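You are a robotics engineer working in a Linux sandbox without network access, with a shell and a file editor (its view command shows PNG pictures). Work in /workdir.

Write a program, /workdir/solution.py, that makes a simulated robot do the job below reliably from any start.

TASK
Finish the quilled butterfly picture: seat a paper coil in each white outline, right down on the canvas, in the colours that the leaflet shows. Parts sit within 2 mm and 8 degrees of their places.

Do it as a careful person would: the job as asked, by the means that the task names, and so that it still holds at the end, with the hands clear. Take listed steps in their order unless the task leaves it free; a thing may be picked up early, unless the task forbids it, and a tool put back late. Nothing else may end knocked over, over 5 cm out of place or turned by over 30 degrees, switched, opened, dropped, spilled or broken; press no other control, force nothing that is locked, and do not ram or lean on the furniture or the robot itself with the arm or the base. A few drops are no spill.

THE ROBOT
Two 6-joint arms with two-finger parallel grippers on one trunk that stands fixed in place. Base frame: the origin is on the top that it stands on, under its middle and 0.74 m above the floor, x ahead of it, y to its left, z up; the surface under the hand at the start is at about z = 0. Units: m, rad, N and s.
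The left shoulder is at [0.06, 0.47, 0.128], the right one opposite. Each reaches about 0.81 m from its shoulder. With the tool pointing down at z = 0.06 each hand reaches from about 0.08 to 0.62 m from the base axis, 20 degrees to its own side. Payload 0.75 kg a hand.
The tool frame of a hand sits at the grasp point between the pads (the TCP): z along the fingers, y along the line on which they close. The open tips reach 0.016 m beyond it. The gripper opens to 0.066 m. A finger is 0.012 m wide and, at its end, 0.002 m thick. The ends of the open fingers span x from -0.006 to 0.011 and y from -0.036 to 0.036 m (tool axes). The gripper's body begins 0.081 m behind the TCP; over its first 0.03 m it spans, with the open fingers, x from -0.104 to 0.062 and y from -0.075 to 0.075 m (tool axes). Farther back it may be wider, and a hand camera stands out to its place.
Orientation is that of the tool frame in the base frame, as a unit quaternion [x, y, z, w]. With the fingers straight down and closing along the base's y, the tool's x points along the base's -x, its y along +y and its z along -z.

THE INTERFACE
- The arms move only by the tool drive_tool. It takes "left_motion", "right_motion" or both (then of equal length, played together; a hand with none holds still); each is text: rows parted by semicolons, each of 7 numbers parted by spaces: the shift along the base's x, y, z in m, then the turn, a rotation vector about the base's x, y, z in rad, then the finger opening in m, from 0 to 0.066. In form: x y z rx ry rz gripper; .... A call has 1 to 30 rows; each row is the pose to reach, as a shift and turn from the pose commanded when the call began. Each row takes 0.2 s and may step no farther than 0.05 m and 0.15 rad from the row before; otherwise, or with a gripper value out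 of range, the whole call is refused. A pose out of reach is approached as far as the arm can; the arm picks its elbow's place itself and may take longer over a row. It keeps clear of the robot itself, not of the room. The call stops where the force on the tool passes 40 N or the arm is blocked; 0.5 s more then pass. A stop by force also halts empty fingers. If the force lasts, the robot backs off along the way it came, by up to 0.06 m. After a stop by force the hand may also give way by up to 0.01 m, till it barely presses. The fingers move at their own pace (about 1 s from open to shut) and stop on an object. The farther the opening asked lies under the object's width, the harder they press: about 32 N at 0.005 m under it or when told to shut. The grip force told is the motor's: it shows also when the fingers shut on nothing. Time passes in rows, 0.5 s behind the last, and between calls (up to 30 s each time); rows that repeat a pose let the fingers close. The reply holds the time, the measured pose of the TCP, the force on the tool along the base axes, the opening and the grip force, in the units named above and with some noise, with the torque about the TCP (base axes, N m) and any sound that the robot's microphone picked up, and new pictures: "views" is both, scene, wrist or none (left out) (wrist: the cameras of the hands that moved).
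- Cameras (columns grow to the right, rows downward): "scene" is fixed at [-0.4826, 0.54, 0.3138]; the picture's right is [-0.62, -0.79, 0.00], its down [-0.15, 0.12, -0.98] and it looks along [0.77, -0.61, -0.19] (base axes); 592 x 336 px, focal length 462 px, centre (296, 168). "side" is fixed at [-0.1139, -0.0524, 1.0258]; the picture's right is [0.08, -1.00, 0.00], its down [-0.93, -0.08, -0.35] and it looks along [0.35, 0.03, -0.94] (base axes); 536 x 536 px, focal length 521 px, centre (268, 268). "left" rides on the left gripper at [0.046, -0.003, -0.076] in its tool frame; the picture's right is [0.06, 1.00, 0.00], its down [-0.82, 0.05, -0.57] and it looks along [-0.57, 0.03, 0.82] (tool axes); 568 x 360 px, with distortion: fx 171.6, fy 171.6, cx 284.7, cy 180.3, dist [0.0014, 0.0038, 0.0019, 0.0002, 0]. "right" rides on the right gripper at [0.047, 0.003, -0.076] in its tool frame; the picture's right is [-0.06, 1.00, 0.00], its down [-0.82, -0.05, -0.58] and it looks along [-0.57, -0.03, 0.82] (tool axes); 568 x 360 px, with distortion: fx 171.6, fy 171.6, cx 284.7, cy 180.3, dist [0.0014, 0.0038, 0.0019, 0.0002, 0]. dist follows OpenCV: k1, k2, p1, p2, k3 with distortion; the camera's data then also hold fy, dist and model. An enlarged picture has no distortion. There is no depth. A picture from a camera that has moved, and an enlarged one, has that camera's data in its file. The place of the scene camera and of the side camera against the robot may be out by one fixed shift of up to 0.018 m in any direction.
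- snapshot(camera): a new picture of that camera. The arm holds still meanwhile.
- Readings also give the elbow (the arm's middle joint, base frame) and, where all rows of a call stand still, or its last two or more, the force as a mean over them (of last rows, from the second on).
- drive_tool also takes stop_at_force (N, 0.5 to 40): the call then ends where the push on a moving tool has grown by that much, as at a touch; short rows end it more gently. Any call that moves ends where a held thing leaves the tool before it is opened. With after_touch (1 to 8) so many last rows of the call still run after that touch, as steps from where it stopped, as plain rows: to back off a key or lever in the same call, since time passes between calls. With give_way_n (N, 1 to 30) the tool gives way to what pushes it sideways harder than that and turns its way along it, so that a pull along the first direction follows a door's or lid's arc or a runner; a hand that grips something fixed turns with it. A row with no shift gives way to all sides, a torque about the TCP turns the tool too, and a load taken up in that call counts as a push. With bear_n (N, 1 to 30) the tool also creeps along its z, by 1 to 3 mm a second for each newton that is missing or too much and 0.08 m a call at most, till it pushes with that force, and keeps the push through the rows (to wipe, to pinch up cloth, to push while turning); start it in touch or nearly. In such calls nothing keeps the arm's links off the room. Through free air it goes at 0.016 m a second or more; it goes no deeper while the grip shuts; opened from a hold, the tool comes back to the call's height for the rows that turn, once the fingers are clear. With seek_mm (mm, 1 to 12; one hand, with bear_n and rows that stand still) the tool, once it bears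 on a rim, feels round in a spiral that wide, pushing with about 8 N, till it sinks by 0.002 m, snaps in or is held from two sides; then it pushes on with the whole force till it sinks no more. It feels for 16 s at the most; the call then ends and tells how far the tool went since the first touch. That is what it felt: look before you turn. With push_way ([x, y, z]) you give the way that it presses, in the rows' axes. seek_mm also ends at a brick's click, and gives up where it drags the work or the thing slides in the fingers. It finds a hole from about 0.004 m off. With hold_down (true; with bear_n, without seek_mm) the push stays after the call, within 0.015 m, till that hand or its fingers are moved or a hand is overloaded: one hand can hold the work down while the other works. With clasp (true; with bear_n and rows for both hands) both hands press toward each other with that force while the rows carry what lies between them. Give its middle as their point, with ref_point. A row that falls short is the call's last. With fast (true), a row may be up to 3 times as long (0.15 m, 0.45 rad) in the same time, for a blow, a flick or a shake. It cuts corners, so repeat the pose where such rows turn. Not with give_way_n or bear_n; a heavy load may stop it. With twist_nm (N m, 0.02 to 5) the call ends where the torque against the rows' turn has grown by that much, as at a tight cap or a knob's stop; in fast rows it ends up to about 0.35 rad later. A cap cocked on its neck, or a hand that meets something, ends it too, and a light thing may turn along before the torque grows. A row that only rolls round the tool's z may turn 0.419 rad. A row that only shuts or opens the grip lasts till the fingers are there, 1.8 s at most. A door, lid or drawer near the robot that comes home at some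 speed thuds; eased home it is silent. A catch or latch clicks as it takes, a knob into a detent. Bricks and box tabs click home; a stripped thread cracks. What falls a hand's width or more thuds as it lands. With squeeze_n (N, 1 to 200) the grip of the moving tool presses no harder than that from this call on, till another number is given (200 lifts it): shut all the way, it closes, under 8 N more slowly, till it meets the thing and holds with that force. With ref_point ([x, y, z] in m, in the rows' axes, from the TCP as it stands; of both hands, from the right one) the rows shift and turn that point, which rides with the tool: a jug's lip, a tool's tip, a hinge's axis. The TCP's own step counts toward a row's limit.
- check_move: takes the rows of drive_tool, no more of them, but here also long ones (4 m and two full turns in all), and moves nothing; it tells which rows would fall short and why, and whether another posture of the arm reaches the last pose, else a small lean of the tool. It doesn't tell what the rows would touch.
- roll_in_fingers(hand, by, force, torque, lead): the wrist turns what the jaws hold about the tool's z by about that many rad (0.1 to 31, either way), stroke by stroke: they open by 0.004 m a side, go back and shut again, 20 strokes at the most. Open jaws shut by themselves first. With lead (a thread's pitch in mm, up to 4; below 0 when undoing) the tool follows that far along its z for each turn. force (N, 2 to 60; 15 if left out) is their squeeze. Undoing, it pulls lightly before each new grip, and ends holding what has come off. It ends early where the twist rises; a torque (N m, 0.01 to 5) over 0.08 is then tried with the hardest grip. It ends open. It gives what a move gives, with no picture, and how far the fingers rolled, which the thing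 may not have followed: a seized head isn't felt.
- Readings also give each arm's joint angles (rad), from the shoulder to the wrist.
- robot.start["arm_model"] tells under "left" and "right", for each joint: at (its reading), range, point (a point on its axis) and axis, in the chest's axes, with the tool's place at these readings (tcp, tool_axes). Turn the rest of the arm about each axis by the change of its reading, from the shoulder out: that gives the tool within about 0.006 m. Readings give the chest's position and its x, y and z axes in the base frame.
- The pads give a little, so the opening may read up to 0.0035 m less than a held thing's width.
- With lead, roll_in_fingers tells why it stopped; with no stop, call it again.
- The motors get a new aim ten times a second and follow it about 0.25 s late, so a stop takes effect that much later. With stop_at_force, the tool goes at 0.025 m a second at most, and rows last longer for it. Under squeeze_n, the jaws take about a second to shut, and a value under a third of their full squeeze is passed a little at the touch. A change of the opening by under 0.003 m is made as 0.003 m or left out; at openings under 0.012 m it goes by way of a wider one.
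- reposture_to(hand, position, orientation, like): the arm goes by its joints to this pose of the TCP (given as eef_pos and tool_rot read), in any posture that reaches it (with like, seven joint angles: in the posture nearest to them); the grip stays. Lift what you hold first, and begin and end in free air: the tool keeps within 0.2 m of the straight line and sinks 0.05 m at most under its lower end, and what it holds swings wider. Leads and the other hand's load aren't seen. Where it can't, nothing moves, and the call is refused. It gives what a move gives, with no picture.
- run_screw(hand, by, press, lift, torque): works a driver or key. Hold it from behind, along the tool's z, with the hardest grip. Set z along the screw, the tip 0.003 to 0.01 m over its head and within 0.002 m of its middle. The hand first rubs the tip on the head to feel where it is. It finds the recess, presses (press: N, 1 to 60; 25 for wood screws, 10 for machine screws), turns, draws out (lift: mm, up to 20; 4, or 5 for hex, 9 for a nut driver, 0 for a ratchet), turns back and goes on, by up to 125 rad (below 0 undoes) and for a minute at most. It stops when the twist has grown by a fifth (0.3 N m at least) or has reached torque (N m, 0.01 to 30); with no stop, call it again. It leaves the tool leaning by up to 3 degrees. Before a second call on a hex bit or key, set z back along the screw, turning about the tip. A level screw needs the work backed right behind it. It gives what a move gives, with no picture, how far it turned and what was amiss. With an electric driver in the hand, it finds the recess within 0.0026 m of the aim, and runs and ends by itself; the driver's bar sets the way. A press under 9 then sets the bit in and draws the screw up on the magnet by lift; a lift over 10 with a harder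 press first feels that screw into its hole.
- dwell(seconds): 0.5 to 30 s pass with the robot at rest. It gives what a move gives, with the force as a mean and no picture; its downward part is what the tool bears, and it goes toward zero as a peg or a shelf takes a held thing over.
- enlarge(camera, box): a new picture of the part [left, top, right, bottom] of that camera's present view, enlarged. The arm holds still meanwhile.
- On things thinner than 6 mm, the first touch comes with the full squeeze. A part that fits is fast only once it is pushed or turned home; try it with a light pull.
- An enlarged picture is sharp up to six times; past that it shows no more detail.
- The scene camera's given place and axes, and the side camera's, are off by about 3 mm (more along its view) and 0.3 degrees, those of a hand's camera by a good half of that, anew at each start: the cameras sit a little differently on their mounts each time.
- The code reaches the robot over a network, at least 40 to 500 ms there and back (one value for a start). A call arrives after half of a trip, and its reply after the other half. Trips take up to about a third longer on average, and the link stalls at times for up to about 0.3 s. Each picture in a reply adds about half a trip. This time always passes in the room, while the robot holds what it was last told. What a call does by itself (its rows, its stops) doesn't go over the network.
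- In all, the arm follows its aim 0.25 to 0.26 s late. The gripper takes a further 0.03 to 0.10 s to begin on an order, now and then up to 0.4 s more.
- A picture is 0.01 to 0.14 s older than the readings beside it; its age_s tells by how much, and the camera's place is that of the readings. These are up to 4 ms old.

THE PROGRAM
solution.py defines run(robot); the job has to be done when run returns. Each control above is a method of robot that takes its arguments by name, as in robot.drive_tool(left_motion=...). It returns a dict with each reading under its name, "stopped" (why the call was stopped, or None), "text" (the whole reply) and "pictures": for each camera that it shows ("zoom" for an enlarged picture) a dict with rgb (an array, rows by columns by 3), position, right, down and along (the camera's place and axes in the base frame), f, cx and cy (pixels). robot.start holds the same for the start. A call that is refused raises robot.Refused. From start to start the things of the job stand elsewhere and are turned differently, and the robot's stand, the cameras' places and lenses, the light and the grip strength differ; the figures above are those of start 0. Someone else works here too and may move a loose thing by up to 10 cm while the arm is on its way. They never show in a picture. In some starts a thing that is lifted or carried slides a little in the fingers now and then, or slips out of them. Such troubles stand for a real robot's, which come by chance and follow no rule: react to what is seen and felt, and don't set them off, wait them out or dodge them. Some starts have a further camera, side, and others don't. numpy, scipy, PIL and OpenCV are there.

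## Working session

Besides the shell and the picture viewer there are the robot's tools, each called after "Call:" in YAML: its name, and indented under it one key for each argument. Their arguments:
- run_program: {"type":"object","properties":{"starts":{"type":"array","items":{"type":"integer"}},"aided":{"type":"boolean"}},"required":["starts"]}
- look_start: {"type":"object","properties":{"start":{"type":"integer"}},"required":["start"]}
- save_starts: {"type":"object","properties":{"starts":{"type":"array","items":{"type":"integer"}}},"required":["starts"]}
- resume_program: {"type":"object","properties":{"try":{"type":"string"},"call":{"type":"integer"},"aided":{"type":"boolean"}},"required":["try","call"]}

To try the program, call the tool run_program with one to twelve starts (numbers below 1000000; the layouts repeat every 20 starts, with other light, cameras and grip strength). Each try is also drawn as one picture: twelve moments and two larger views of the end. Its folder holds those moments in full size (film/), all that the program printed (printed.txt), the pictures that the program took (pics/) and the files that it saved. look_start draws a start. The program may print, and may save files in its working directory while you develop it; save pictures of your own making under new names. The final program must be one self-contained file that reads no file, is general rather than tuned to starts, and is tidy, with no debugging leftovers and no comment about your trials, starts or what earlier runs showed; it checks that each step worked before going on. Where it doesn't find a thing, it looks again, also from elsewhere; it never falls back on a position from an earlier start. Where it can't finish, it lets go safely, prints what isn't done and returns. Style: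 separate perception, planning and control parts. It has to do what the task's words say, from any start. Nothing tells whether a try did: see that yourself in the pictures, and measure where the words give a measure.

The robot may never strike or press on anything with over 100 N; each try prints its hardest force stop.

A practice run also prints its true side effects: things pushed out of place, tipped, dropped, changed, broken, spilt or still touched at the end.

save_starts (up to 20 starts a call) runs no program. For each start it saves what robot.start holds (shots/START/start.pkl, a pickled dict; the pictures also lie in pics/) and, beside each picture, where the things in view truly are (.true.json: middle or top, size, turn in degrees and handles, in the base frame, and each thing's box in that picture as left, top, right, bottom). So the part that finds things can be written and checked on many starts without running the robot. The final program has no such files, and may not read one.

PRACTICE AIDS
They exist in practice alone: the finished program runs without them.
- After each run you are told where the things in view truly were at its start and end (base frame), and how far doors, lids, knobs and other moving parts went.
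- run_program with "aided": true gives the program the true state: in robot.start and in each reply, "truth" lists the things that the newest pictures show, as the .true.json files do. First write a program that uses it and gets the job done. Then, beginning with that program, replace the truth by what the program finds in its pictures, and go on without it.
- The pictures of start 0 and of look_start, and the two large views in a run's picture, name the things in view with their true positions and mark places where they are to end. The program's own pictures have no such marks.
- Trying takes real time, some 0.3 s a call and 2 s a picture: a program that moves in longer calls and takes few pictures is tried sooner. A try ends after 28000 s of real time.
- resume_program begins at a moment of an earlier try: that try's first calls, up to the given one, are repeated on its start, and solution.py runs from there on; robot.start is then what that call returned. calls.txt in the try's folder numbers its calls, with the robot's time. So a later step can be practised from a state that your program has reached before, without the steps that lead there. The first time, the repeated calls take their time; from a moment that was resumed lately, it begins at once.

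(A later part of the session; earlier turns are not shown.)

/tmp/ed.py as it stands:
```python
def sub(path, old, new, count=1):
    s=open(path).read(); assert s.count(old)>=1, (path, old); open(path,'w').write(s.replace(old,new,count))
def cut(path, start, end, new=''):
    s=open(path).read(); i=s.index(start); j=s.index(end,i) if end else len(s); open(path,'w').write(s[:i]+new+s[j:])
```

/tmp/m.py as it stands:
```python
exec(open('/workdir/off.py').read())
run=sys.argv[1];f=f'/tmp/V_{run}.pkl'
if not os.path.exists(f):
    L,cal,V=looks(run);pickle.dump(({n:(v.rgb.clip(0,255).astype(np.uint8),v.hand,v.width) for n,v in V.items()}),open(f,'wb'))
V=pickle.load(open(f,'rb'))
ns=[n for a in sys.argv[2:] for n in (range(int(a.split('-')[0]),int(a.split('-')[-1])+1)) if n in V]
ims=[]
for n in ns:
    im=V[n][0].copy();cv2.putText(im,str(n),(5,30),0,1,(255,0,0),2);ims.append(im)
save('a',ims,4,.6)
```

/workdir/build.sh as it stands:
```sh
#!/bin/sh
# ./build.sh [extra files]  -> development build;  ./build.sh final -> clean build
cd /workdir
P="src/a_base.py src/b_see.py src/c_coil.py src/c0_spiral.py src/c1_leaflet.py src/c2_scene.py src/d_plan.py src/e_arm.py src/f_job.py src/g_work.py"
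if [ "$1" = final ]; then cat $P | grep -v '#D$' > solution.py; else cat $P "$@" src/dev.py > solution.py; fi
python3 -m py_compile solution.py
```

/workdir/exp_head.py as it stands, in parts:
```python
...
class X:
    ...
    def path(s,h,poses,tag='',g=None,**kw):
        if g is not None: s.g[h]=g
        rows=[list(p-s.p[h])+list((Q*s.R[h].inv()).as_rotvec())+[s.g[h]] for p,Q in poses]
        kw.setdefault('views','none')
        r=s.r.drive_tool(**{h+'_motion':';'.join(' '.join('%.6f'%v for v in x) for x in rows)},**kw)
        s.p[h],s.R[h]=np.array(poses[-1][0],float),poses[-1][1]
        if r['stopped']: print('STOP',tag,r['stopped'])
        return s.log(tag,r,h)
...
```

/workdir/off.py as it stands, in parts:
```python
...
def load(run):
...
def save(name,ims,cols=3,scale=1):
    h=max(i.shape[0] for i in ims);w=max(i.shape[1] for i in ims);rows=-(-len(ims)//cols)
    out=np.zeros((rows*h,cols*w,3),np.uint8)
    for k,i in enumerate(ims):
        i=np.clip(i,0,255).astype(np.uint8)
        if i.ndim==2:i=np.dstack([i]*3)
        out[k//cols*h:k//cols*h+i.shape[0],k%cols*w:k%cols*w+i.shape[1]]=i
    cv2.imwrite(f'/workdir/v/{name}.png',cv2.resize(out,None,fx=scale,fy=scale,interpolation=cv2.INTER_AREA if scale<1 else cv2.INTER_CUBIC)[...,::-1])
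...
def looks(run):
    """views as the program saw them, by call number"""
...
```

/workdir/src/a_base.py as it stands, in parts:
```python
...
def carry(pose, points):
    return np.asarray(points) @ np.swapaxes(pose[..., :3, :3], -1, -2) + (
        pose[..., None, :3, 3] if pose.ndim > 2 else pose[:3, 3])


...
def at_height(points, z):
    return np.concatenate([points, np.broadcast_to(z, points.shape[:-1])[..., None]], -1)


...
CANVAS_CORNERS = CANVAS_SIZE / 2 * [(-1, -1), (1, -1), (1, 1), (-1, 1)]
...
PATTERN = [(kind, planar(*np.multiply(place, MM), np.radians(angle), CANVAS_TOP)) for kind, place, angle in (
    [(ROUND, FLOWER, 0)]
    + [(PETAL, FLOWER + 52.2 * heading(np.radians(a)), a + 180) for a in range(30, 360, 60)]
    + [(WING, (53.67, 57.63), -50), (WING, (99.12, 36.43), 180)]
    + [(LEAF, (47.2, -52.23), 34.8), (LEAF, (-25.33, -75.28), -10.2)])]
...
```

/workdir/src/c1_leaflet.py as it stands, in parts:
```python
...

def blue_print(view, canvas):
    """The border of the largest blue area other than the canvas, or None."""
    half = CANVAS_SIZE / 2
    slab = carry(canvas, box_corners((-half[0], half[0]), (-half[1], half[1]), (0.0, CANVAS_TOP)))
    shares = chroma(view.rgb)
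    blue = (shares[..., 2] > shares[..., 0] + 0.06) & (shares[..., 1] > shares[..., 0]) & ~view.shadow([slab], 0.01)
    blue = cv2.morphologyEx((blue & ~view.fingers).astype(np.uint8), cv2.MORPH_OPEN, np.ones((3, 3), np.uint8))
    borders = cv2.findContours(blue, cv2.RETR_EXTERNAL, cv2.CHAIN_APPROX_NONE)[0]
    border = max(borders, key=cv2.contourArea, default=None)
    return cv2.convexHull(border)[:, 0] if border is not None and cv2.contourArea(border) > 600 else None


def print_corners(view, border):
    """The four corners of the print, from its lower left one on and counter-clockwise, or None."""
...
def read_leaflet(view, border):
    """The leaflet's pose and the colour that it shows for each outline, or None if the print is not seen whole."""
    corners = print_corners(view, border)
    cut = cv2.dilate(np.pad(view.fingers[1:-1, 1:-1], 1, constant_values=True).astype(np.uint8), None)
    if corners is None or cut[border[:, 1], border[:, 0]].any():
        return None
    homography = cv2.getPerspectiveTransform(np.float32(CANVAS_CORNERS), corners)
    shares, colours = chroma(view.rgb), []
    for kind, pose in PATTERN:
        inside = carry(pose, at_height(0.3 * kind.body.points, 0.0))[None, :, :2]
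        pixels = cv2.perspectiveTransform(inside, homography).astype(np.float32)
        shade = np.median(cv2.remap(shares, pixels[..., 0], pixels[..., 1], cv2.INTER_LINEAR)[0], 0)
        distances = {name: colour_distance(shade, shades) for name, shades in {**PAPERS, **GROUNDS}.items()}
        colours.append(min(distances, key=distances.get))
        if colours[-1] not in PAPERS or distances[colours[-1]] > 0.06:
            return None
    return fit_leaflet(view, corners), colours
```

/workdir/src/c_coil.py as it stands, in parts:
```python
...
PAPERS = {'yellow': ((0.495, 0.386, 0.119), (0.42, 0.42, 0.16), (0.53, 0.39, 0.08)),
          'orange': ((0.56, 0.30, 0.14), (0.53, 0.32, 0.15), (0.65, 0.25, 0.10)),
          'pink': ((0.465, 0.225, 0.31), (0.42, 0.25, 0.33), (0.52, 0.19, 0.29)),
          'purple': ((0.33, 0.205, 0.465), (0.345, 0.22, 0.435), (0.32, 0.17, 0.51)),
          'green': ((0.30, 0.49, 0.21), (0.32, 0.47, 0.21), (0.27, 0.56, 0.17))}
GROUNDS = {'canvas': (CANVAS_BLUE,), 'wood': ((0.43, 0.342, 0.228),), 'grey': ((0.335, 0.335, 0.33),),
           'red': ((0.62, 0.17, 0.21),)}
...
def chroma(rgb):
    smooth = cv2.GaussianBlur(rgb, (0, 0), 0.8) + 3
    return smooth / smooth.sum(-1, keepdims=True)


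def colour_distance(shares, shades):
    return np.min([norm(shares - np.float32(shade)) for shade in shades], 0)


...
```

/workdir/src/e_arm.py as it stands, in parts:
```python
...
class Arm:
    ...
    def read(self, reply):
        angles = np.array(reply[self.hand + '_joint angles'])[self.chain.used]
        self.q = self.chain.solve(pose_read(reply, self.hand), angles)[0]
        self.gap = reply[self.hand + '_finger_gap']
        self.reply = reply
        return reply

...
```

```bash
cd /workdir && cat > /tmp/lm2.py <<'E'
exec(open('/workdir/off.py').read())
rows=[]
for run in sorted(os.path.basename(p) for p in glob.glob('runs/0[23][0-9]_*') if os.path.exists(p+'/log.pkl')):
    try: L,cal,V=looks(run)
    except Exception as e: continue
    lvs=[v for v in V.values() if v.width==0.9]
    if not lvs: continue
    lv=lvs[-1];b=blue_print(lv,lv.canvas);c=print_corners(lv,b) if b is not None else None
    if c is None: continue
    hom = cv2.getPerspectiveTransform(np.float32(CANVAS_CORNERS), c);sh=chroma(lv.rgb)
    for k,(kind,pose) in enumerate(PATTERN):
        px=cv2.perspectiveTransform(carry(pose, at_height(0.3 * kind.body.points, 0.0))[None, :, :2],hom).astype(np.float32)
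        s=np.median(cv2.remap(sh,px[...,0],px[...,1],1)[0],0);raw=np.median(cv2.remap(lv.picture['rgb'],px[...,0],px[...,1],1)[0],0)
        rows.append((run,k,s,raw,np.median(cv2.remap(lv.rgb,px[...,0],px[...,1],1)[0],0)))
pickle.dump(rows,open('/tmp/prints.pkl','wb'))
names=['yellow','pink','purple','purple','pink','pink','purple','orange','orange','green','green']
for col in PAPERS:
    R=[r for r in rows if names[r[1]]==col];S=np.array([r[2] for r in R]);W=np.array([r[3] for r in R])
    print(col,len(R),'mean',S.mean(0),'min',S.min(0),'max',S.max(0),'raw max',W.max(0),'min',W.min(0))
    d=[colour_distance(s,PAPERS[col]) for s in S]
    for i in np.argsort(d)[-2:]: print('    ',R[i][0],S[i],W[i],'%.3f'%d[i])
im=np.full((600,600,3),255,np.uint8);P=lambda s:(int(s[0]*1500-350),int(600-(s[1]*1500-200)))
C=dict(yellow=(200,180,0),orange=(255,100,0),pink=(255,0,150),purple=(100,0,200),green=(0,160,0))
for r in rows: cv2.circle(im,P(r[2]),2,C[names[r[1]]],-1)
for n,ss in {**PAPERS,**GROUNDS}.items():
    for s in ss: cv2.circle(im,P(s),6,C.get(n,(0,0,0)),1)
L,cal,V=looks('036_start5001')
save('a',[im,V[59].rgb,V[61].rgb,V[64].rgb],4,.6)
E
python3 /tmp/lm2.py
```

```text
yellow 66 mean [0.477 0.402 0.121] min [0.417 0.393 0.092] max [0.505 0.41  0.186] raw max [254.  231.   95.5] min [183. 147.  32.]
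     024_start11 [0.461 0.408 0.131] [254. 222.  68.] 0.042
     036_start1005 [0.461 0.399 0.141] [242.  211.   68.5] 0.043
orange 132 mean [0.535 0.323 0.142] min [0.486 0.31  0.113] max [0.576 0.338 0.182] raw max [255. 172.  82.] min [187. 104.  37.]
     026_start24 [0.491 0.328 0.18 ] [244. 159.  79.] 0.050
     036_start11015 [0.486 0.338 0.177] [254. 172.  82.] 0.055
pink 198 mean [0.443 0.235 0.322] min [0.4   0.223 0.305] max [0.47  0.256 0.346] raw max [255. 153. 203.] min [182.  87. 122.]
     034_start50 [0.435 0.227 0.339] [245. 116. 165.] 0.029
     034_start50 [0.441 0.225 0.334] [240. 111. 156.] 0.033
purple 198 mean [0.333 0.198 0.469] min [0.315 0.193 0.45 ] max [0.348 0.203 0.492] raw max [175. 103. 243.] min [107.  60. 150.]
     034_start50 [0.315 0.193 0.492] [155.  87. 213.] 0.029
     034_start50 [0.318 0.193 0.489] [150.  84. 203.] 0.030
green 132 mean [0.299 0.506 0.195] min [0.289 0.491 0.179] max [0.31  0.518 0.211] raw max [130.5 210.   80. ] min [ 74.  129.5  45. ]
     026_start21 [0.298 0.516 0.187] [ 83. 140.  49.] 0.035
     034_start53 [0.304 0.518 0.179] [ 85. 144.  45.] 0.042
```

View /workdir/v/a.png

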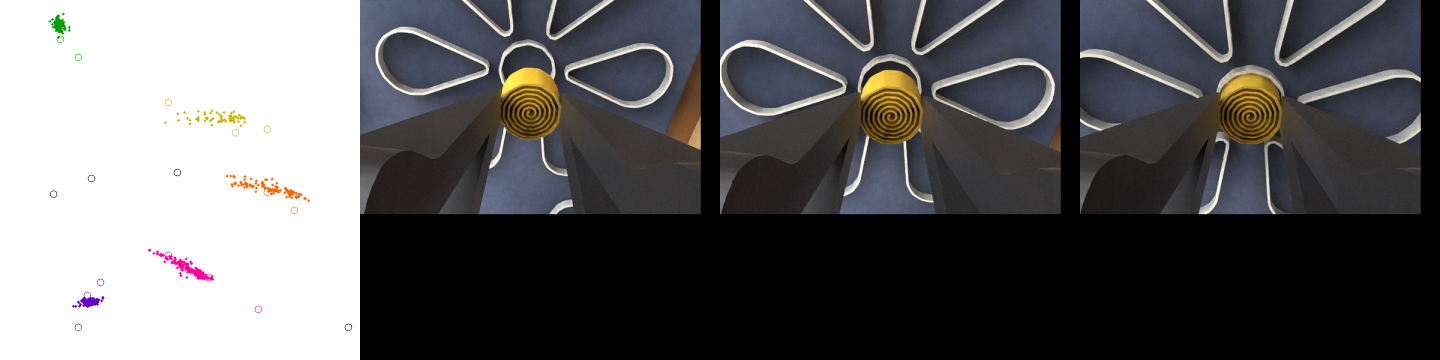

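```bash
cd /workdir && cat > /tmp/e3.py <<'E'
exec(open('/tmp/ed.py').read())
sub('src/c1_leaflet.py','''def blue_print(view, canvas):''','''# Shares of red, green and blue in the inks that stand for the colours of paper, plain and overexposed.
INKS = {'yellow': ((0.49, 0.40, 0.11), (0.43, 0.40, 0.17)), 'orange': ((0.56, 0.315, 0.125), (0.49, 0.335, 0.175)),
        'pink': ((0.46, 0.225, 0.315), (0.41, 0.25, 0.34)), 'purple': ((0.333, 0.198, 0.469),),
        'green': ((0.299, 0.506, 0.195),)}


def blue_print(view, canvas):''')
sub('src/c1_leaflet.py','''        distances = {name: colour_distance(shade, shades) for name, shades in {**PAPERS, **GROUNDS}.items()}
        colours.append(min(distances, key=distances.get))
        if colours[-1] not in PAPERS or distances[colours[-1]] > 0.06:
''','''        distances = {name: colour_distance(shade, shades) for name, shades in INKS.items()}
        colours.append(min(distances, key=distances.get))
        if distances[colours[-1]] > 0.07:
''')
E
python3 /tmp/e3.py; cat > /tmp/lm3.py <<'E'
exec(open('/workdir/off.py').read())
rows=pickle.load(open('/tmp/prints.pkl','rb'))
names=['yellow','pink','purple','purple','pink','pink','purple','orange','orange','green','green']
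for gain in (1,1.15,1.3,1.5):
    w=0;m=1;bad=0
    for run,k,s,raw,bal in rows:
        x=np.minimum(raw*gain,255)*(bal/raw)+3;s=x/x.sum()
        ds=sorted((float(colour_distance(s,v)),n) for n,v in INKS.items())
        bad+=ds[0][1]!=names[k] or ds[0][0]>.07;w=max(w,ds[0][0]);m=min(m,ds[1][0]-ds[0][0])
    print(gain,len(rows),'bad',bad,'worst %.3f margin %.3f'%(w,m))
E
python3 /tmp/lm3.py; ./build.sh
```

```text
1 726 bad 0 worst 0.044 margin 0.041
1.15 726 bad 0 worst 0.059 margin 0.005
1.3 726 bad 30 worst 0.081 margin 0.000
1.5 726 bad 221 worst 0.103 margin 0.001
```

Call:
run_program:
  starts: [13002,14003,15004,16008,17010,18016,19017,20018,321005,432007,543009,654011]

```text
start 13002: the program ran to its end; ended at 431 s after 291 calls; force stops 0; side effects: none; picture: runs/037_start13002/film.png
truly, at the start (base frame, m): round coil middle [0.201, 0.142, 0.008], turned -11.0 degrees; petal coil middle [0.42, 0.323, 0.008], turned 89.0 degrees; petal coil middle [0.401, 0.21, 0.008], turned 77.0 degrees; petal coil middle [0.157, -0.15, 0.008], turned 67.0 degrees; petal coil middle [0.357, 0.339, 0.008], turned -91.0 degrees; petal coil middle [0.37, -0.294, 0.008], turned -94.0 degrees; petal coil middle [0.357, 0.149, 0.008], turned 180.0 degrees; leaf coil middle [0.453, -0.223, 0.008], turned 29.0 degrees; leaf coil middle [0.354, -0.383, 0.008], turned -20.0 degrees; wing coil middle [0.248, -0.206, 0.008], turned -176.0 degrees; wing coil middle [0.279, -0.403, 0.008], turned -64.0 degrees; outlined canvas middle [0.33, -0.03, 0.011], turned -90.0 degrees; leaflet middle [0.651, -0.027, 0.133], turned -83.0 degrees
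truly, at the end (base frame, m): round coil middle [0.352, 0.012, 0.025], turned -102.0 degrees; petal coil middle [0.31, 0.012, 0.025], turned -180.0 degrees; petal coil middle [0.331, -0.024, 0.025], turned -120.0 degrees; petal coil middle [0.393, 0.012, 0.025], turned 0.0 degrees; petal coil middle [0.331, 0.049, 0.025], turned 120.0 degrees; petal coil middle [0.373, -0.024, 0.025], turned -59.0 degrees; petal coil middle [0.373, 0.049, 0.025], turned 60.0 degrees; leaf coil middle [0.255, -0.005, 0.025], turned 80.0 degrees; leaf coil middle [0.277, -0.077, 0.025], turned 125.0 degrees; wing coil middle [0.383, -0.086, 0.025], turned 41.0 degrees; wing coil middle [0.366, -0.122, 0.025], turned -90.0 degrees; outlined canvas middle [0.33, -0.03, 0.011], turned -90.0 degrees
# | 49 r0 3.3 -1.3 | 77 p4 0.2 | 98 p5 -0.3 | 117 p3 -0.0 | 137 l9 -0.3 | 160 l10 -1.1 | 179 p1 0.1 | 198 w7 0.1 | 218 w8 c -0.0 | 237 p6 1.3 | 258 p2 -0.1 | 278 || 291 calls

start 14003: the program ran to its end; ended at 425 s after 310 calls; force stops 0; side effects: none; picture: runs/037_start14003/film.png
truly, at the start (base frame, m): round coil middle [0.183, 0.195, 0.008], turned -7.0 degrees; petal coil middle [0.402, 0.251, 0.008], turned 3.0 degrees; petal coil middle [0.296, 0.334, 0.008], turned -133.0 degrees; petal coil middle [0.25, -0.192, 0.008], turned 90.0 degrees; petal coil middle [0.098, 0.188, 0.008], turned 58.0 degrees; petal coil middle [0.198, -0.271, 0.008], turned -69.0 degrees; petal coil middle [0.482, 0.113, 0.008], turned 85.0 degrees; leaf coil middle [0.47, -0.231, 0.008], turned -143.0 degrees; leaf coil middle [0.403, -0.388, 0.008], turned 130.0 degrees; wing coil middle [0.367, -0.173, 0.008], turned 160.0 degrees; wing coil middle [0.099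, -0.22, 0.008], turned 34.0 degrees; outlined canvas middle [0.28, 0.02, 0.011], turned -90.0 degrees; leaflet middle [0.621, -0.041, 0.133], turned -90.0 degrees
truly, at the end (base frame, m): round coil middle [0.302, 0.062, 0.025], turned -98.0 degrees; petal coil middle [0.26, 0.063, 0.025], turned -179.0 degrees; petal coil middle [0.323, 0.099, 0.025], turned 60.0 degrees; petal coil middle [0.281, 0.026, 0.025], turned -120.0 degrees; petal coil middle [0.281, 0.098, 0.025], turned 120.0 degrees; petal coil middle [0.324, 0.027, 0.025], turned -60.0 degrees; petal coil middle [0.344, 0.063, 0.025], turned 0.0 degrees; leaf coil middle [0.206, 0.045, 0.025], turned -100.0 degrees; leaf coil middle [0.228, -0.027, 0.025], turned -55.0 degrees; wing coil middle [0.333, -0.035, 0.025], turned 40.0 degrees; wing coil middle [0.316, -0.072, 0.025], turned -90.0 degrees; ribbon reel middle [0.625, -0.54, 0.011], turned -90.0 degrees; ribbon reel middle [0.61, -0.61, 0.011], turned -90.0 degrees; varnish tub middle [0.68, -0.44, 0.04], turned -90.0 degrees; quilling class sign middle [0.68, 0.47, 0.036], turned -74.0 degrees; outlined canvas middle [0.28, 0.021, 0.011], turned -90.0 degrees
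# | 47 r0 -0.9 | 67 p5 -0.6 | 87 p3 -0.3 | 107 l9 3.7 2.2 2.8 -0.4 | 154 w7 -0.4 | 175 p1 -0.6 | 194 p6 -0.2 | 214 l10 -0.4 | 233 p2 -0.0 | 253 p4 -0.7 | 273 w8 -0.1 | 295 || 310 calls

start 15004: the program ran to its end; ended at 516 s after 301 calls; force stops 0; side effects: none; picture: runs/037_start15004/film.png
truly, at the start (base frame, m): round coil middle [0.176, 0.19, 0.008], turned 42.0 degrees; petal coil middle [0.39, 0.302, 0.008], turned 168.0 degrees; petal coil middle [0.356, 0.235, 0.008], turned 140.0 degrees; petal coil middle [0.262, -0.212, 0.008], turned 41.0 degrees; petal coil middle [0.065, 0.299, 0.008], turned 27.0 degrees; petal coil middle [0.426, -0.2, 0.008], turned -22.0 degrees; petal coil middle [0.452, 0.152, 0.008], turned 172.0 degrees; leaf coil middle [0.338, -0.208, 0.008], turned -170.0 degrees; leaf coil middle [0.433, -0.31, 0.008], turned -60.0 degrees; wing coil middle [0.215, -0.152, 0.008], turned 6.0 degrees; wing coil middle [0.194, -0.224, 0.008], turned 148.0 degrees; outlined canvas middle [0.28, 0.02, 0.011], turned -90.0 degrees; leaflet middle [0.622, 0.038, 0.133], turned -84.0 degrees; dye tub middle [0.71, 0.32, 0.027], turned -105.0 degrees
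truly, at the end (base frame, m): round coil middle [0.303, 0.062, 0.025], turned -48.0 degrees; petal coil middle [0.282, 0.098, 0.025], turned 120.0 degrees; petal coil middle [0.345, 0.062, 0.025], turned 0.0 degrees; petal coil middle [0.281, 0.026, 0.025], turned -120.0 degrees; petal coil middle [0.261, 0.062, 0.025], turned -180.0 degrees; petal coil middle [0.323, 0.026, 0.025], turned -59.0 degrees; petal coil middle [0.323, 0.098, 0.025], turned 60.0 degrees; leaf coil middle [0.205, 0.046, 0.025], turned -100.0 degrees; leaf coil middle [0.228, -0.026, 0.025], turned 125.0 degrees; wing coil middle [0.333, -0.037, 0.025], turned 40.0 degrees; wing coil middle [0.316, -0.073, 0.025], turned -90.0 degrees; ribbon reel middle [0.625, -0.54, 0.011], turned -90.0 degrees; ribbon reel middle [0.61, -0.61, 0.011], turned -90.0 degrees; varnish tub middle [0.68, -0.44, 0.04], turned -90.0 degrees
# | 49 r0 -1.0 | 69 p4 0.1 | 88 p2 -0.2 | 108 p3 0.2 | 129 l9 -0.6 | 151 p1 -0.3 | 171 l10 -0.6 | 190 w7 -1.0 | 209 w8 0.2 | 229 p6 c 0.6 | 250 p> | 268 p5 -0.1 | 288 c || 301 calls

start 16008: the program ran to its end; ended at 481 s after 351 calls; force stops 0; side effects: none; picture: runs/037_start16008/film.png
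truly, at the start (base frame, m): round coil middle [0.366, 0.119, 0.008], turned 112.0 degrees; petal coil middle [0.541, 0.171, 0.008], turned 34.0 degrees; petal coil middle [0.302, 0.113, 0.008], turned 60.0 degrees; petal coil middle [0.212, -0.257, 0.008], turned -8.0 degrees; petal coil middle [0.294, 0.186, 0.008], turned 133.0 degrees; petal coil middle [0.342, -0.519, 0.008], turned 39.0 degrees; petal coil middle [0.521, 0.064, 0.008], turned -91.0 degrees; leaf coil middle [0.497, -0.194, 0.008], turned 2.0 degrees; leaf coil middle [0.49, -0.303, 0.008], turned 141.0 degrees; wing coil middle [0.393, -0.332, 0.008], turned 114.0 degrees; wing coil middle [0.28, -0.334, 0.008], turned -20.0 degrees; outlined canvas middle [0.33, -0.08, 0.011], turned -90.0 degrees; leaflet middle [0.671, -0.102, 0.133], turned -93.0 degrees
truly, at the end (base frame, m): round coil middle [0.353, -0.039, 0.025], turned 112.0 degrees; petal coil middle [0.332, -0.001, 0.025], turned 120.0 degrees; petal coil middle [0.373, -0.002, 0.025], turned 60.0 degrees; petal coil middle [0.395, -0.038, 0.025], turned 0.0 degrees; petal coil middle [0.311, -0.038, 0.025], turned -180.0 degrees; petal coil middle [0.374, -0.074, 0.025], turned -60.0 degrees; petal coil middle [0.331, -0.075, 0.025], turned -120.0 degrees; leaf coil middle [0.279, -0.127, 0.025], turned -55.0 degrees; leaf coil middle [0.256, -0.055, 0.025], turned 80.0 degrees; wing coil middle [0.367, -0.173, 0.025], turned -90.0 degrees; wing coil middle [0.383, -0.138, 0.025], turned 40.0 degrees; outlined canvas middle [0.331, -0.08, 0.011], turned -90.0 degrees
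# s s s x | 59 r0 6.5 -0.2 | 86 l9 0.1 | 107 l10 -0.8 | 126 w7 -0.6 | 145 w8 -0.2 | 165 p1 0.2 | 188 p2 8.7 -0.1 | 215 p3 2.8 0.0 | 244 p5 0.4 | 263 p4 r 5.2 FAIL | 298 p6 0.1 | 317 p4 0.1 | 338 c || 351 calls

start 17010: the program ran to its end; ended at 486 s after 319 calls; force stops 0; side effects: none; picture: runs/037_start17010/film.png
truly, at the start (base frame, m): round coil middle [0.332, 0.235, 0.008], turned 109.0 degrees; petal coil middle [0.402, 0.409, 0.008], turned -130.0 degrees; petal coil middle [0.222, 0.351, 0.008], turned -1.0 degrees; petal coil middle [0.109, -0.033, 0.008], turned -73.0 degrees; petal coil middle [0.225, 0.231, 0.008], turned -4.0 degrees; petal coil middle [0.2, -0.313, 0.008], turned -36.0 degrees; petal coil middle [0.402, 0.193, 0.008], turned 75.0 degrees; leaf coil middle [0.383, -0.14, 0.008], turned 52.0 degrees; leaf coil middle [0.329, -0.266, 0.008], turned -32.0 degrees; wing coil middle [0.248, -0.218, 0.008], turned 44.0 degrees; wing coil middle [0.102, -0.246, 0.008], turned -57.0 degrees; outlined canvas middle [0.28, 0.02, 0.011], turned -90.0 degrees; leaflet middle [0.538, -0.036, 0.133], turned -90.0 degrees; dye tub middle [0.71, 0.32, 0.027], turned -105.0 degrees
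truly, at the end (base frame, m): round coil middle [0.301, 0.062, 0.025], turned 18.0 degrees; petal coil middle [0.26, 0.062, 0.025], turned -179.0 degrees; petal coil middle [0.323, 0.099, 0.025], turned 60.0 degrees; petal coil middle [0.281, 0.026, 0.025], turned -120.0 degrees; petal coil middle [0.281, 0.098, 0.025], turned 120.0 degrees; petal coil middle [0.323, 0.026, 0.025], turned -60.0 degrees; petal coil middle [0.343, 0.063, 0.025], turned 0.0 degrees; leaf coil middle [0.229, -0.027, 0.025], turned -55.0 degrees; leaf coil middle [0.205, 0.044, 0.025], turned -100.0 degrees; wing coil middle [0.333, -0.036, 0.025], turned 40.0 degrees; wing coil middle [0.316, -0.073, 0.025], turned -90.0 degrees; ribbon reel middle [0.625, -0.54, 0.011], turned -90.0 degrees; ribbon reel middle [0.61, -0.61, 0.011], turned -90.0 degrees; varnish tub middle [0.68, -0.44, 0.04], turned -90.0 degrees; quilling class sign middle [0.68, 0.47, 0.036], turned -74.0 degrees; outlined canvas middle [0.28, 0.02, 0.011], turned -90.0 degrees
# | 49 r0 -0.8 | 70 p5 0.2 | 90 p4 -0.1 | 111 p3 -0.3 | 131 l9 -0.2 | 152 w7 0.2 | 171 p1 -0.8 | 190 l10 2.4 1.5 -0.7 | 226 w8 -0.4 | 245 p2 0.4 | 265 p> | 284 p6 0.3 | 304 || 319 calls

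start 18016: the program ran to its end; ended at 454 s after 320 calls; force stops 0; side effects: none; picture: runs/037_start18016/film.png
truly, at the start (base frame, m): round coil middle [0.224, 0.214, 0.008], turned -126.0 degrees; petal coil middle [0.418, 0.276, 0.008], turned -149.0 degrees; petal coil middle [0.352, 0.322, 0.008], turned -97.0 degrees; petal coil middle [0.043, -0.097, 0.008], turned 29.0 degrees; petal coil middle [0.269, 0.281, 0.008], turned 82.0 degrees; petal coil middle [0.198, -0.254, 0.008], turned 21.0 degrees; petal coil middle [0.341, 0.203, 0.008], turned 20.0 degrees; leaf coil middle [0.325, -0.148, 0.008], turned -100.0 degrees; leaf coil middle [0.415, -0.24, 0.008], turned -154.0 degrees; wing coil middle [0.33, -0.242, 0.008], turned -44.0 degrees; wing coil middle [0.065, -0.177, 0.008], turned -168.0 degrees; outlined canvas middle [0.28, 0.02, 0.011], turned -90.0 degrees; leaflet middle [0.575, -0.058, 0.133], turned -85.0 degrees; quilling class sign middle [0.68, 0.47, 0.036], turned -74.0 degrees; dye tub middle [0.71, 0.32, 0.027], turned -105.0 degrees; dye tub middle [0.675, 0.6, 0.027], turned -100.0 degrees
truly, at the end (base frame, m): round coil middle [0.301, 0.063, 0.025], turned 145.0 degrees; petal coil middle [0.26, 0.063, 0.025], turned -179.0 degrees; petal coil middle [0.344, 0.062, 0.025], turned 0.0 degrees; petal coil middle [0.323, 0.099, 0.025], turned 60.0 degrees; petal coil middle [0.281, 0.099, 0.025], turned 121.0 degrees; petal coil middle [0.323, 0.027, 0.025], turned -60.0 degrees; petal coil middle [0.281, 0.026, 0.025], turned -119.0 degrees; leaf coil middle [0.205, 0.045, 0.025], turned -100.0 degrees; leaf coil middle [0.228, -0.026, 0.025], turned 125.0 degrees; wing coil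 middle [0.333, -0.036, 0.025], turned 40.0 degrees; wing coil middle [0.316, -0.073, 0.025], turned -90.0 degrees; ribbon reel middle [0.625, -0.54, 0.011], turned -90.0 degrees; ribbon reel middle [0.61, -0.61, 0.011], turned -90.0 degrees; quilling class sign middle [0.68, 0.47, 0.036], turned -74.0 degrees; varnish tub middle [0.68, -0.44, 0.04], turned -90.0 degrees; outlined canvas middle [0.28, 0.021, 0.011], turned -90.0 degrees
# | 49 r0 -0.7 | 69 p5 0.2 | 89 p2 0.3 | 110 p4 -0.0 | 129 p3 LOST s | 134 l9 -0.5 | 154 l10 -0.4 | 174 w7 -0.6 | 194 p1 0.1 | 214 p6 2.5 0.0 | 245 w8 -0.9 | 265 p> | 283 p3 -0.2 | 305 || 320 calls

start 19017: the program ran to its end; ended at 399 s after 289 calls; force stops 0; side effects: none; picture: runs/037_start19017/film.png
truly, at the start (base frame, m): round coil middle [0.324, 0.232, 0.008], turned 120.0 degrees; petal coil middle [0.408, 0.16, 0.008], turned 7.0 degrees; petal coil middle [0.235, 0.173, 0.008], turned 126.0 degrees; petal coil middle [0.206, -0.248, 0.008], turned -71.0 degrees; petal coil middle [0.186, 0.248, 0.008], turned 72.0 degrees; petal coil middle [0.209, -0.331, 0.008], turned 88.0 degrees; petal coil middle [0.514, 0.206, 0.008], turned -86.0 degrees; leaf coil middle [0.398, -0.207, 0.008], turned -11.0 degrees; leaf coil middle [0.4, -0.295, 0.008], turned -34.0 degrees; wing coil middle [0.328, -0.218, 0.008], turned 34.0 degrees; wing coil middle [0.125, -0.21, 0.008], turned 149.0 degrees; outlined canvas middle [0.28, -0.03, 0.011], turned -90.0 degrees; leaflet middle [0.633, -0.082, 0.133], turned -90.0 degrees; dye tub middle [0.71, 0.27, 0.027], turned -105.0 degrees; quilling class sign middle [0.68, 0.42, 0.036], turned -74.0 degrees
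truly, at the end (base frame, m): round coil middle [0.303, 0.012, 0.025], turned 31.0 degrees; petal coil middle [0.261, 0.011, 0.025], turned -180.0 degrees; petal coil middle [0.324, 0.047, 0.025], turned 61.0 degrees; petal coil middle [0.282, -0.025, 0.025], turned -120.0 degrees; petal coil middle [0.282, 0.048, 0.025], turned 120.0 degrees; petal coil middle [0.324, -0.025, 0.025], turned -60.0 degrees; petal coil middle [0.345, 0.011, 0.025], turned 0.0 degrees; leaf coil middle [0.229, -0.077, 0.025], turned 125.0 degrees; leaf coil middle [0.206, -0.005, 0.025], turned -100.0 degrees; wing coil middle [0.334, -0.087, 0.025], turned 40.0 degrees; wing coil middle [0.317, -0.124, 0.025], turned -90.0 degrees; quilling class sign middle [0.68, 0.42, 0.036], turned -74.0 degrees; ribbon reel middle [0.625, -0.59, 0.011], turned -90.0 degrees; dye tub middle [0.635, 0.605, 0.027], turned -60.0 degrees; varnish tub middle [0.68, -0.49, 0.04], turned -90.0 degrees; outlined canvas middle [0.281, -0.031, 0.011], turned -90.0 degrees
# | 47 r0 -0.4 | 67 p4 LOST s | 72 p2 -0.1 | 93 p3 0.1 | 113 p4 0.2 | 132 l9 -0.5 | 154 l10 -0.7 | 174 w7 0.0 | 193 p1 0.4 | 214 p6 0.4 | 233 p5 0.4 | 255 w8 c 0.6 c | 276 c || 289 calls

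start 20018: the program ran to its end; ended at 444 s after 320 calls; force stops 0; side effects: none; picture: runs/037_start20018/film.png
truly, at the start (base frame, m): round coil middle [0.42, 0.268, 0.008], turned -118.0 degrees; petal coil middle [0.578, 0.295, 0.008], turned -54.0 degrees; petal coil middle [0.429, 0.33, 0.008], turned 31.0 degrees; petal coil middle [0.138, -0.024, 0.008], turned -111.0 degrees; petal coil middle [0.262, 0.277, 0.008], turned -170.0 degrees; petal coil middle [0.155, -0.304, 0.008], turned -140.0 degrees; petal coil middle [0.465, 0.202, 0.008], turned -100.0 degrees; leaf coil middle [0.426, -0.132, 0.008], turned -102.0 degrees; leaf coil middle [0.523, -0.28, 0.008], turned -139.0 degrees; wing coil middle [0.252, -0.122, 0.008], turned -146.0 degrees; wing coil middle [0.326, -0.236, 0.008], turned -22.0 degrees; outlined canvas middle [0.33, 0.07, 0.011], turned -90.0 degrees; leaflet middle [0.639, 0.025, 0.133], turned -77.0 degrees
truly, at the end (base frame, m): round coil middle [0.351, 0.111, 0.025], turned 152.0 degrees; petal coil middle [0.331, 0.147, 0.025], turned 120.0 degrees; petal coil middle [0.393, 0.111, 0.025], turned 0.0 degrees; petal coil middle [0.33, 0.075, 0.025], turned -120.0 degrees; petal coil middle [0.373, 0.076, 0.025], turned -61.0 degrees; petal coil middle [0.31, 0.112, 0.025], turned -180.0 degrees; petal coil middle [0.373, 0.147, 0.025], turned 60.0 degrees; leaf coil middle [0.255, 0.094, 0.025], turned -100.0 degrees; leaf coil middle [0.278, 0.022, 0.025], turned 125.0 degrees; wing coil middle [0.365, -0.023, 0.025], turned -90.0 degrees; wing coil middle [0.383, 0.013, 0.025], turned 40.0 degrees; outlined canvas middle [0.33, 0.07, 0.011], turned -90.0 degrees
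# | 49 r0 -1.1 | 69 p2 5.1 0.0 | 96 p1 -0.3 | 115 l9 LOST s | 120 l9 0.1 | 139 w8 -0.1 | 158 w7 3.4 0.2 | 185 l10 -0.7 | 204 p4 -0.1 | 227 p6 -0.3 | 247 p3 0.0 | 269 p> | 287 p5 0.2 | 307 || 320 calls

start 321005: the program ran to its end; ended at 516 s after 353 calls; force stops 0; side effects: none; picture: runs/037_start321005/film.png
truly, at the start (base frame, m): round coil middle [0.236, 0.127, 0.008], turned 171.0 degrees; petal coil middle [0.332, 0.318, 0.008], turned 31.0 degrees; petal coil middle [0.14, 0.307, 0.008], turned -27.0 degrees; petal coil middle [0.038, -0.211, 0.008], turned -137.0 degrees; petal coil middle [0.009, 0.123, 0.008], turned -85.0 degrees; petal coil middle [0.11, -0.345, 0.008], turned -129.0 degrees; petal coil middle [0.314, 0.15, 0.008], turned 93.0 degrees; leaf coil middle [0.36, -0.219, 0.008], turned -73.0 degrees; leaf coil middle [0.258, -0.349, 0.008], turned 49.0 degrees; wing coil middle [0.149, -0.201, 0.008], turned 148.0 degrees; wing coil middle [0.177, -0.404, 0.008], turned 60.0 degrees; leaflet middle [0.528, -0.051, 0.133], turned -81.0 degrees; outlined canvas middle [0.18, -0.03, 0.011], turned -90.0 degrees; ribbon reel middle [0.6, -0.39, 0.011], turned -90.0 degrees; dye tub middle [0.61, 0.27, 0.027], turned -105.0 degrees; varnish tub middle [0.58, -0.49, 0.04], turned -90.0 degrees
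truly, at the end (base frame, m): round coil middle [0.202, 0.013, 0.025], turned 80.0 degrees; petal coil middle [0.223, -0.024, 0.025], turned -60.0 degrees; petal coil middle [0.223, 0.049, 0.025], turned 60.0 degrees; petal coil middle [0.18, -0.024, 0.025], turned -120.0 degrees; petal coil middle [0.181, 0.048, 0.025], turned 120.0 degrees; petal coil middle [0.159, 0.012, 0.025], turned -179.0 degrees; petal coil middle [0.243, 0.013, 0.025], turned 0.0 degrees; leaf coil middle [0.127, -0.076, 0.025], turned 125.0 degrees; leaf coil middle [0.104, -0.005, 0.025], turned 80.0 degrees; wing coil middle [0.233, -0.086, 0.025], turned 40.0 degrees; wing coil middle [0.216, -0.122, 0.025], turned -90.0 degrees; varnish tub middle [0.58, -0.49, 0.04], turned -90.0 degrees; quilling class sign middle [0.58, 0.42, 0.036], turned -74.0 degrees; ribbon reel middle [0.525, -0.59, 0.011], turned -90.0 degrees; dye tub middle [0.535, 0.605, 0.027], turned -60.0 degrees; ribbon reel middle [0.6, -0.39, 0.011], turned -90.0 degrees
# | 49 r0 -0.7 | 69 p1 0.0 | 88 p2 -0.3 | 107 p3 -0.4 | 126 w7 -0.8 | 149 l9 -0.8 | 169 p> e | 188 p4 0.3 | 208 l10 0.8 | 228 w> | 246 w8 -0.6 c | 266 p> | 283 p5 0.1 | 302 p> | 320 p6 -0.3 | 340 c || 353 calls

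start 432007: the program ran to its end; ended at 569 s after 417 calls; force stops 0; side effects: none; picture: runs/037_start432007/film.png
truly, at the start (base frame, m): round coil middle [0.208, 0.171, 0.008], turned -116.0 degrees; petal coil middle [0.443, 0.219, 0.008], turned 178.0 degrees; petal coil middle [0.344, 0.304, 0.008], turned -172.0 degrees; petal coil middle [0.017, -0.2, 0.008], turned 117.0 degrees; petal coil middle [0.322, 0.164, 0.008], turned 1.0 degrees; petal coil middle [0.257, -0.435, 0.008], turned -18.0 degrees; petal coil middle [0.348, 0.243, 0.008], turned -13.0 degrees; leaf coil middle [0.292, -0.228, 0.008], turned 149.0 degrees; leaf coil middle [0.228, -0.322, 0.008], turned 0.0 degrees; wing coil middle [0.213, -0.253, 0.008], turned -69.0 degrees; wing coil middle [0.026, -0.327, 0.008], turned 22.0 degrees; leaflet middle [0.55, -0.11, 0.133], turned -101.0 degrees; outlined canvas middle [0.23, -0.03, 0.011], turned -90.0 degrees; dye tub middle [0.66, 0.27, 0.027], turned -105.0 degrees
truly, at the end (base frame, m): round coil middle [0.252, 0.012, 0.025], turned 155.0 degrees; petal coil middle [0.273, -0.025, 0.025], turned -60.0 degrees; petal coil middle [0.273, 0.048, 0.025], turned 60.0 degrees; petal coil middle [0.231, -0.025, 0.025], turned -119.0 degrees; petal coil middle [0.231, 0.048, 0.025], turned 120.0 degrees; petal coil middle [0.21, 0.011, 0.025], turned -179.0 degrees; petal coil middle [0.294, 0.011, 0.025], turned 0.0 degrees; leaf coil middle [0.156, -0.006, 0.025], turned 79.0 degrees; leaf coil middle [0.178, -0.078, 0.025], turned -55.0 degrees; wing coil middle [0.283, -0.087, 0.025], turned 40.0 degrees; wing coil middle [0.267, -0.124, 0.025], turned -90.0 degrees; quilling class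 sign middle [0.63, 0.42, 0.036], turned -74.0 degrees; ribbon reel middle [0.575, -0.59, 0.011], turned -90.0 degrees; varnish tub middle [0.63, -0.49, 0.04], turned -90.0 degrees; dye tub middle [0.585, 0.605, 0.027], turned -60.0 degrees; dye tub middle [0.625, 0.55, 0.027], turned -100.0 degrees
# | 47 r0 3.3 -0.7 | 75 p1 -0.1 | 95 p2 0.4 | 114 p4 -0.1 | 135 p3 -0.2 | 155 l9 2.1 -0.6 | 184 w7 -0.1 | 203 p5 -0.0 | 224 l> | 244 l10 c 3.9 4.0 3.1 FAIL | 289 w> | 308 w8 -0.1 c | 327 p> | 344 p6 -0.1 | 365 l> | 384 l10 -0.5 | 403 c c || 417 calls

start 543009: the program ran to its end; ended at 566 s after 342 calls; force stops 0; side effects: none; picture: runs/037_start543009/film.png
truly, at the start (base frame, m): round coil middle [0.128, 0.158, 0.008], turned -100.0 degrees; petal coil middle [0.376, 0.282, 0.008], turned 135.0 degrees; petal coil middle [0.307, 0.253, 0.008], turned 33.0 degrees; petal coil middle [0.184, -0.227, 0.008], turned 108.0 degrees; petal coil middle [0.236, 0.264, 0.008], turned -71.0 degrees; petal coil middle [0.222, -0.391, 0.008], turned 73.0 degrees; petal coil middle [0.346, 0.178, 0.008], turned 82.0 degrees; leaf coil middle [0.403, -0.191, 0.008], turned -137.0 degrees; leaf coil middle [0.317, -0.36, 0.008], turned 76.0 degrees; wing coil middle [0.346, -0.264, 0.008], turned 89.0 degrees; wing coil middle [0.003, -0.133, 0.008], turned 8.0 degrees; outlined canvas middle [0.23, -0.03, 0.011], turned -90.0 degrees; leaflet middle [0.575, -0.043, 0.133], turned -96.0 degrees; dye tub middle [0.66, 0.27, 0.027], turned -105.0 degrees; quilling class sign middle [0.63, 0.42, 0.036], turned -74.0 degrees
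truly, at the end (base frame, m): round coil middle [0.252, 0.012, 0.025], turned 171.0 degrees; petal coil middle [0.232, 0.048, 0.025], turned 120.0 degrees; petal coil middle [0.273, 0.049, 0.025], turned 60.0 degrees; petal coil middle [0.232, -0.024, 0.025], turned -120.0 degrees; petal coil middle [0.274, -0.024, 0.025], turned -60.0 degrees; petal coil middle [0.21, 0.012, 0.025], turned -178.0 degrees; petal coil middle [0.295, 0.012, 0.025], turned 1.0 degrees; leaf coil middle [0.178, -0.076, 0.025], turned 125.0 degrees; leaf coil middle [0.156, -0.006, 0.025], turned -100.0 degrees; wing coil middle [0.283, -0.086, 0.025], turned 40.0 degrees; wing coil middle [0.267, -0.122, 0.025], turned -90.0 degrees; quilling class sign middle [0.63, 0.42, 0.036], turned -74.0 degrees; dye tub middle [0.585, 0.605, 0.027], turned -60.0 degrees; ribbon reel middle [0.575, -0.59, 0.011], turned -90.0 degrees; varnish tub middle [0.63, -0.49, 0.04], turned -90.0 degrees; ribbon reel middle [0.56, -0.66, 0.011], turned -90.0 degrees
# | 47 r0 -1.3 | 67 p4 0.2 | 86 p2 0.1 | 105 p1 -0.2 | 124 p3 -0.2 | 143 l9 -0.4 | 164 w7 -0.0 | 184 p5 0.2 | 204 p6 0.2 | 224 l> | 241 l10 c c 3.9 FAIL | 270 w> | 289 w8 0.6 | 308 l10 -0.3 | 328 || 342 calls

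start 654011: the program ran to its end; ended at 516 s after 320 calls; force stops 0; side effects: none; picture: runs/037_start654011/film.png
truly, at the start (base frame, m): round coil middle [0.088, 0.223, 0.008], turned 60.0 degrees; petal coil middle [0.312, 0.272, 0.008], turned 178.0 degrees; petal coil middle [0.231, 0.281, 0.008], turned -147.0 degrees; petal coil middle [-0.018, -0.164, 0.008], turned 13.0 degrees; petal coil middle [0.028, 0.195, 0.008], turned -92.0 degrees; petal coil middle [0.125, -0.292, 0.008], turned -19.0 degrees; petal coil middle [0.296, 0.215, 0.008], turned 70.0 degrees; leaf coil middle [0.357, -0.158, 0.008], turned 173.0 degrees; leaf coil middle [0.293, -0.25, 0.008], turned 155.0 degrees; wing coil middle [0.178, -0.211, 0.008], turned 4.0 degrees; wing coil middle [0.227, -0.439, 0.008], turned 123.0 degrees; outlined canvas middle [0.18, -0.03, 0.011], turned -90.0 degrees; leaflet middle [0.506, -0.089, 0.133], turned -93.0 degrees; dye tub middle [0.61, 0.27, 0.027], turned -105.0 degrees; quilling class sign middle [0.58, 0.42, 0.036], turned -74.0 degrees
truly, at the end (base frame, m): round coil middle [0.203, 0.012, 0.025], turned -31.0 degrees; petal coil middle [0.181, 0.049, 0.025], turned 120.0 degrees; petal coil middle [0.244, 0.011, 0.025], turned 0.0 degrees; petal coil middle [0.182, -0.025, 0.025], turned -120.0 degrees; petal coil middle [0.161, 0.011, 0.025], turned -180.0 degrees; petal coil middle [0.223, -0.024, 0.025], turned -60.0 degrees; petal coil middle [0.224, 0.048, 0.025], turned 60.0 degrees; leaf coil middle [0.128, -0.077, 0.025], turned -55.0 degrees; leaf coil middle [0.105, -0.005, 0.025], turned 80.0 degrees; wing coil middle [0.216, -0.122, 0.025], turned -90.0 degrees; wing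 coil middle [0.234, -0.086, 0.025], turned 40.0 degrees; varnish tub middle [0.58, -0.49, 0.04], turned -90.0 degrees; ribbon reel middle [0.525, -0.59, 0.011], turned -90.0 degrees; quilling class sign middle [0.58, 0.42, 0.036], turned -74.0 degrees; ribbon reel middle [0.6, -0.39, 0.011], turned -90.0 degrees; ribbon reel middle [0.51, -0.66, 0.011], turned -90.0 degrees
# | 47 r0 -1.2 | 67 p4 -0.3 | 86 p2 -0.0 | 106 p3 -0.2 | 125 w8 -0.3 | 147 p1 -0.3 | 166 l9 -0.1 | 188 w7 -0.2 | 209 p> | 228 p5 0.4 | 247 l10 c c -0.2 c | 267 p> | 285 p6 0.4 | 304 || 320 calls
```

```bash
cd /workdir && awk '/===== 241/,/===== 270/' runs/037_start543009/trace.txt | cut -c1-130; awk '/===== 244/,/===== 289/' runs/037_start432007/trace.txt | grep -E 'canvas|contact|--|hover|=====' | cut -c1-130;  awk '/===== 248/,/===== 303/' runs/036_start4009/trace.txt | grep -E 'canvas|contact|--|hover|=====' | cut -c1-130; sed -n 1,8p runs/037_start16008/trace.txt | cut -c1-150; python3 /tmp/m.py 037_start543009 250-262; cp v/a.png v/b.png; python3 /tmp/m.py 037_start16008 20-28 38-59
```

```text
===== 241 left leaf green cost 0.70 10 [389.91 -40.47  -3.86   0.     0.    89.84] [   3.24    0.     25.26   -0.   -162.81   -0. 
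    244 spiral 0.92 [ 0.99  3.76  3.83 -0.82  0.12  0.07]
    246 spiral 0.93 [-0.3  -0.17  1.21 -0.93  0.24  0.19]
    stage [ -0.73  -1.09 -16.86   0.12   0.1    0.34]
    down [ 0.06  0.29 -0.75  0.06  0.15  0.24]
    grip 0.0196 19.0
    250 spiral 0.92 [-1.23  0.11 -1.18 -0.69  0.25 -0.05]
  -- 251 [0. 0.]
    253 spiral 0.88 [-0.08 -0.32  0.46 -0.96  0.17 -0.29]
    exact (38, 1.0) [ 0.05  0.28 -0.53  0.07 -0.04  0.22]
    canvas None None
    255 spiral 0.91 [ 0.04 -0.29  0.43 -0.27  0.01 -0.09]
    exact (38, 1.0) [ 0.06  0.22 -0.36  0.09 -0.03  0.06]
    canvas None None
    hover [ -0.77  -0.34 -17.37   0.41   0.33   0.2 ] tips 10.2
    lower [ 0.29  0.16  8.04 -0.43  0.28 -0.07] [1.3, -1.9, 3.6]
    lower [-1.45 -1.3   1.81 -0.67  0.68 -0.07] [1.5, 0.7, 11.3]
    258 spiral 0.91 [-0.18 -0.9   0.11 -4.59  0.98 -0.41]
    258 contact [-2.16 -1.28  1.55 -0.44  5.28 -0.39] foot 3.9
  -- 259 [0. 0.]
    262 spiral 0.86 [-0.38  0.73  0.91  1.91  1.08  0.04]
    lower [ 1.04 -0.06 10.42 -0.08 -0.9  -0.23] [0.2, -1.7, 3.9]
    lower [ 0.66  0.44  0.27 -0.15 -1.05 -0.27] [1.1, -1.1, 2.8]
    268 spiral 0.92 [ 0.48 -0.12 -0.7   0.87  0.39 -0.55]
===== 270 right wing orange cost 5.03 None [  15.58 -132.43    0.01   -0.     -0.   -169.47] [ -4.55   0.88  22.34  13.39 140.51  
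===== 244 left leaf green cost 0.94 10 [379.93 -49.43   2.     0.     0.   -89.95] [ -4.     0.    25.18 176.41  -0.    35.76]
  -- 254 [0. 0.]
    canvas (16, 1.0) [ 0.51  0.87  0.1  -0.   -0.    0.03]
    canvas None None
    hover [ -0.72  -0.99 -13.51   0.15  -0.01  -0.23] tips 11.1
    261 contact [ 4.15  1.03  3.01  0.32 -2.03  0.3 ] foot 3.9
  -- 262 [0. 0.]
    canvas (17, 1.0) [ 0.17 -0.36  0.12 -0.   -0.    0.  ]
    canvas (19, 0.95) [ 0.2   0.16 -0.28  0.    0.02  0.09]
    hover [ -1.28  -1.51 -14.86   0.52  -0.04   0.16] tips 11.1
    269 contact [ 4.45  0.24  2.55  0.04 -3.29 -0.15] foot 4.0
  -- 270 [-0.6  0. ]
    canvas (30, 1.0) [-0.27 -0.34 -0.04 -0.    0.01  0.07]
    canvas (17, 1.0) [ 0.21  0.02  0.19 -0.   -0.   -0.01]
    hover [ -0.31   0.42 -15.88   0.73  -0.32  -0.11] tips 11.4
    277 contact [ 1.69  0.27  1.55  0.02 -3.37  0.22] foot 3.1
  -- 278 [0.6 0. ]
===== 289 right wing orange cost 8.34 None [  26.   -327.89    0.35   -0.     -0.   -158.96] [ -6.08  -2.43  21.09 -24.56 127.7   
===== 248 left leaf green cost 0.75 10 [380.5  -50.13  -2.39   0.     0.   150.08] [   3.24    0.     25.26   -0.   -162.81   -0. 
  -- 265 [0. 0.]
    canvas (12, 1.0) [ 0.59  2.05  0.14 -0.01 -0.    0.06]
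    canvas (17, 1.0) [ 0.51 -0.18  0.41 -0.01 -0.01  0.11]
    hover [  0.8   -0.18 -15.85   0.51   0.16   0.12] tips 8.8
    274 contact [-2.27 -0.91  1.2  -0.2   2.27 -0.41] foot 2.2
  -- 275 [0. 0.]
    canvas (27, 0.96) [-0.32 -0.64 -0.38  0.    0.02  0.12]
    canvas (26, 1.0) [ 0.27 -0.02 -0.22 -0.    0.    0.07]
    hover [ -0.64  -0.98 -16.3    0.5   -0.07  -0.19] tips 9.8
    282 contact [-3.75 -1.69  3.76 -0.44  1.2   0.55] foot 4.3
  -- 283 [-0.6  0. ]
    canvas (21, 1.0) [-0.36 -0.03 -0.44  0.01  0.01 -0.02]
    canvas (14, 1.0) [ 0.25  0.11  0.06  0.    0.   -0.  ]
    hover [ -0.77   0.54 -16.61   0.58  -0.06   0.05] tips 9.8
    290 contact [-3.47 -0.12  2.33 -0.21  4.63  0.51] foot 4.4
  -- 292 [0.6 0. ]
===== 303 right wing orange cost 5.15 None [  12.99 -131.56   -0.39   -0.     -0.   -169.48] [ -4.92   0.95  22.14  13.17 138.23  
    triangulated [521.19  55.35   7.51] miss 3.8 yaw 84 widths 26.5 47.1
    59 spiral 0.83 [ 1.27  5.11 -2.31 -0.24 -0.14  4.75]
    59 spiral 0.83 False
    59 spiral 0.83 False
===== 59 left round yellow cost 0.12 0 [364.03 116.26  -0.05   0.     0.     0.  ] [ -0.1    0.1   25.37  65.82 158.9   -4.95]
    61 spiral 0.90 [ 2.11  0.11 -0.32  0.15  0.2  -0.  ]
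    63 spiral 0.86 [-0.06  0.04  0.68  0.03  0.28 -0.  ]
    stage [  0.76   0.48 -16.04   0.29   0.04  -0.18]
```

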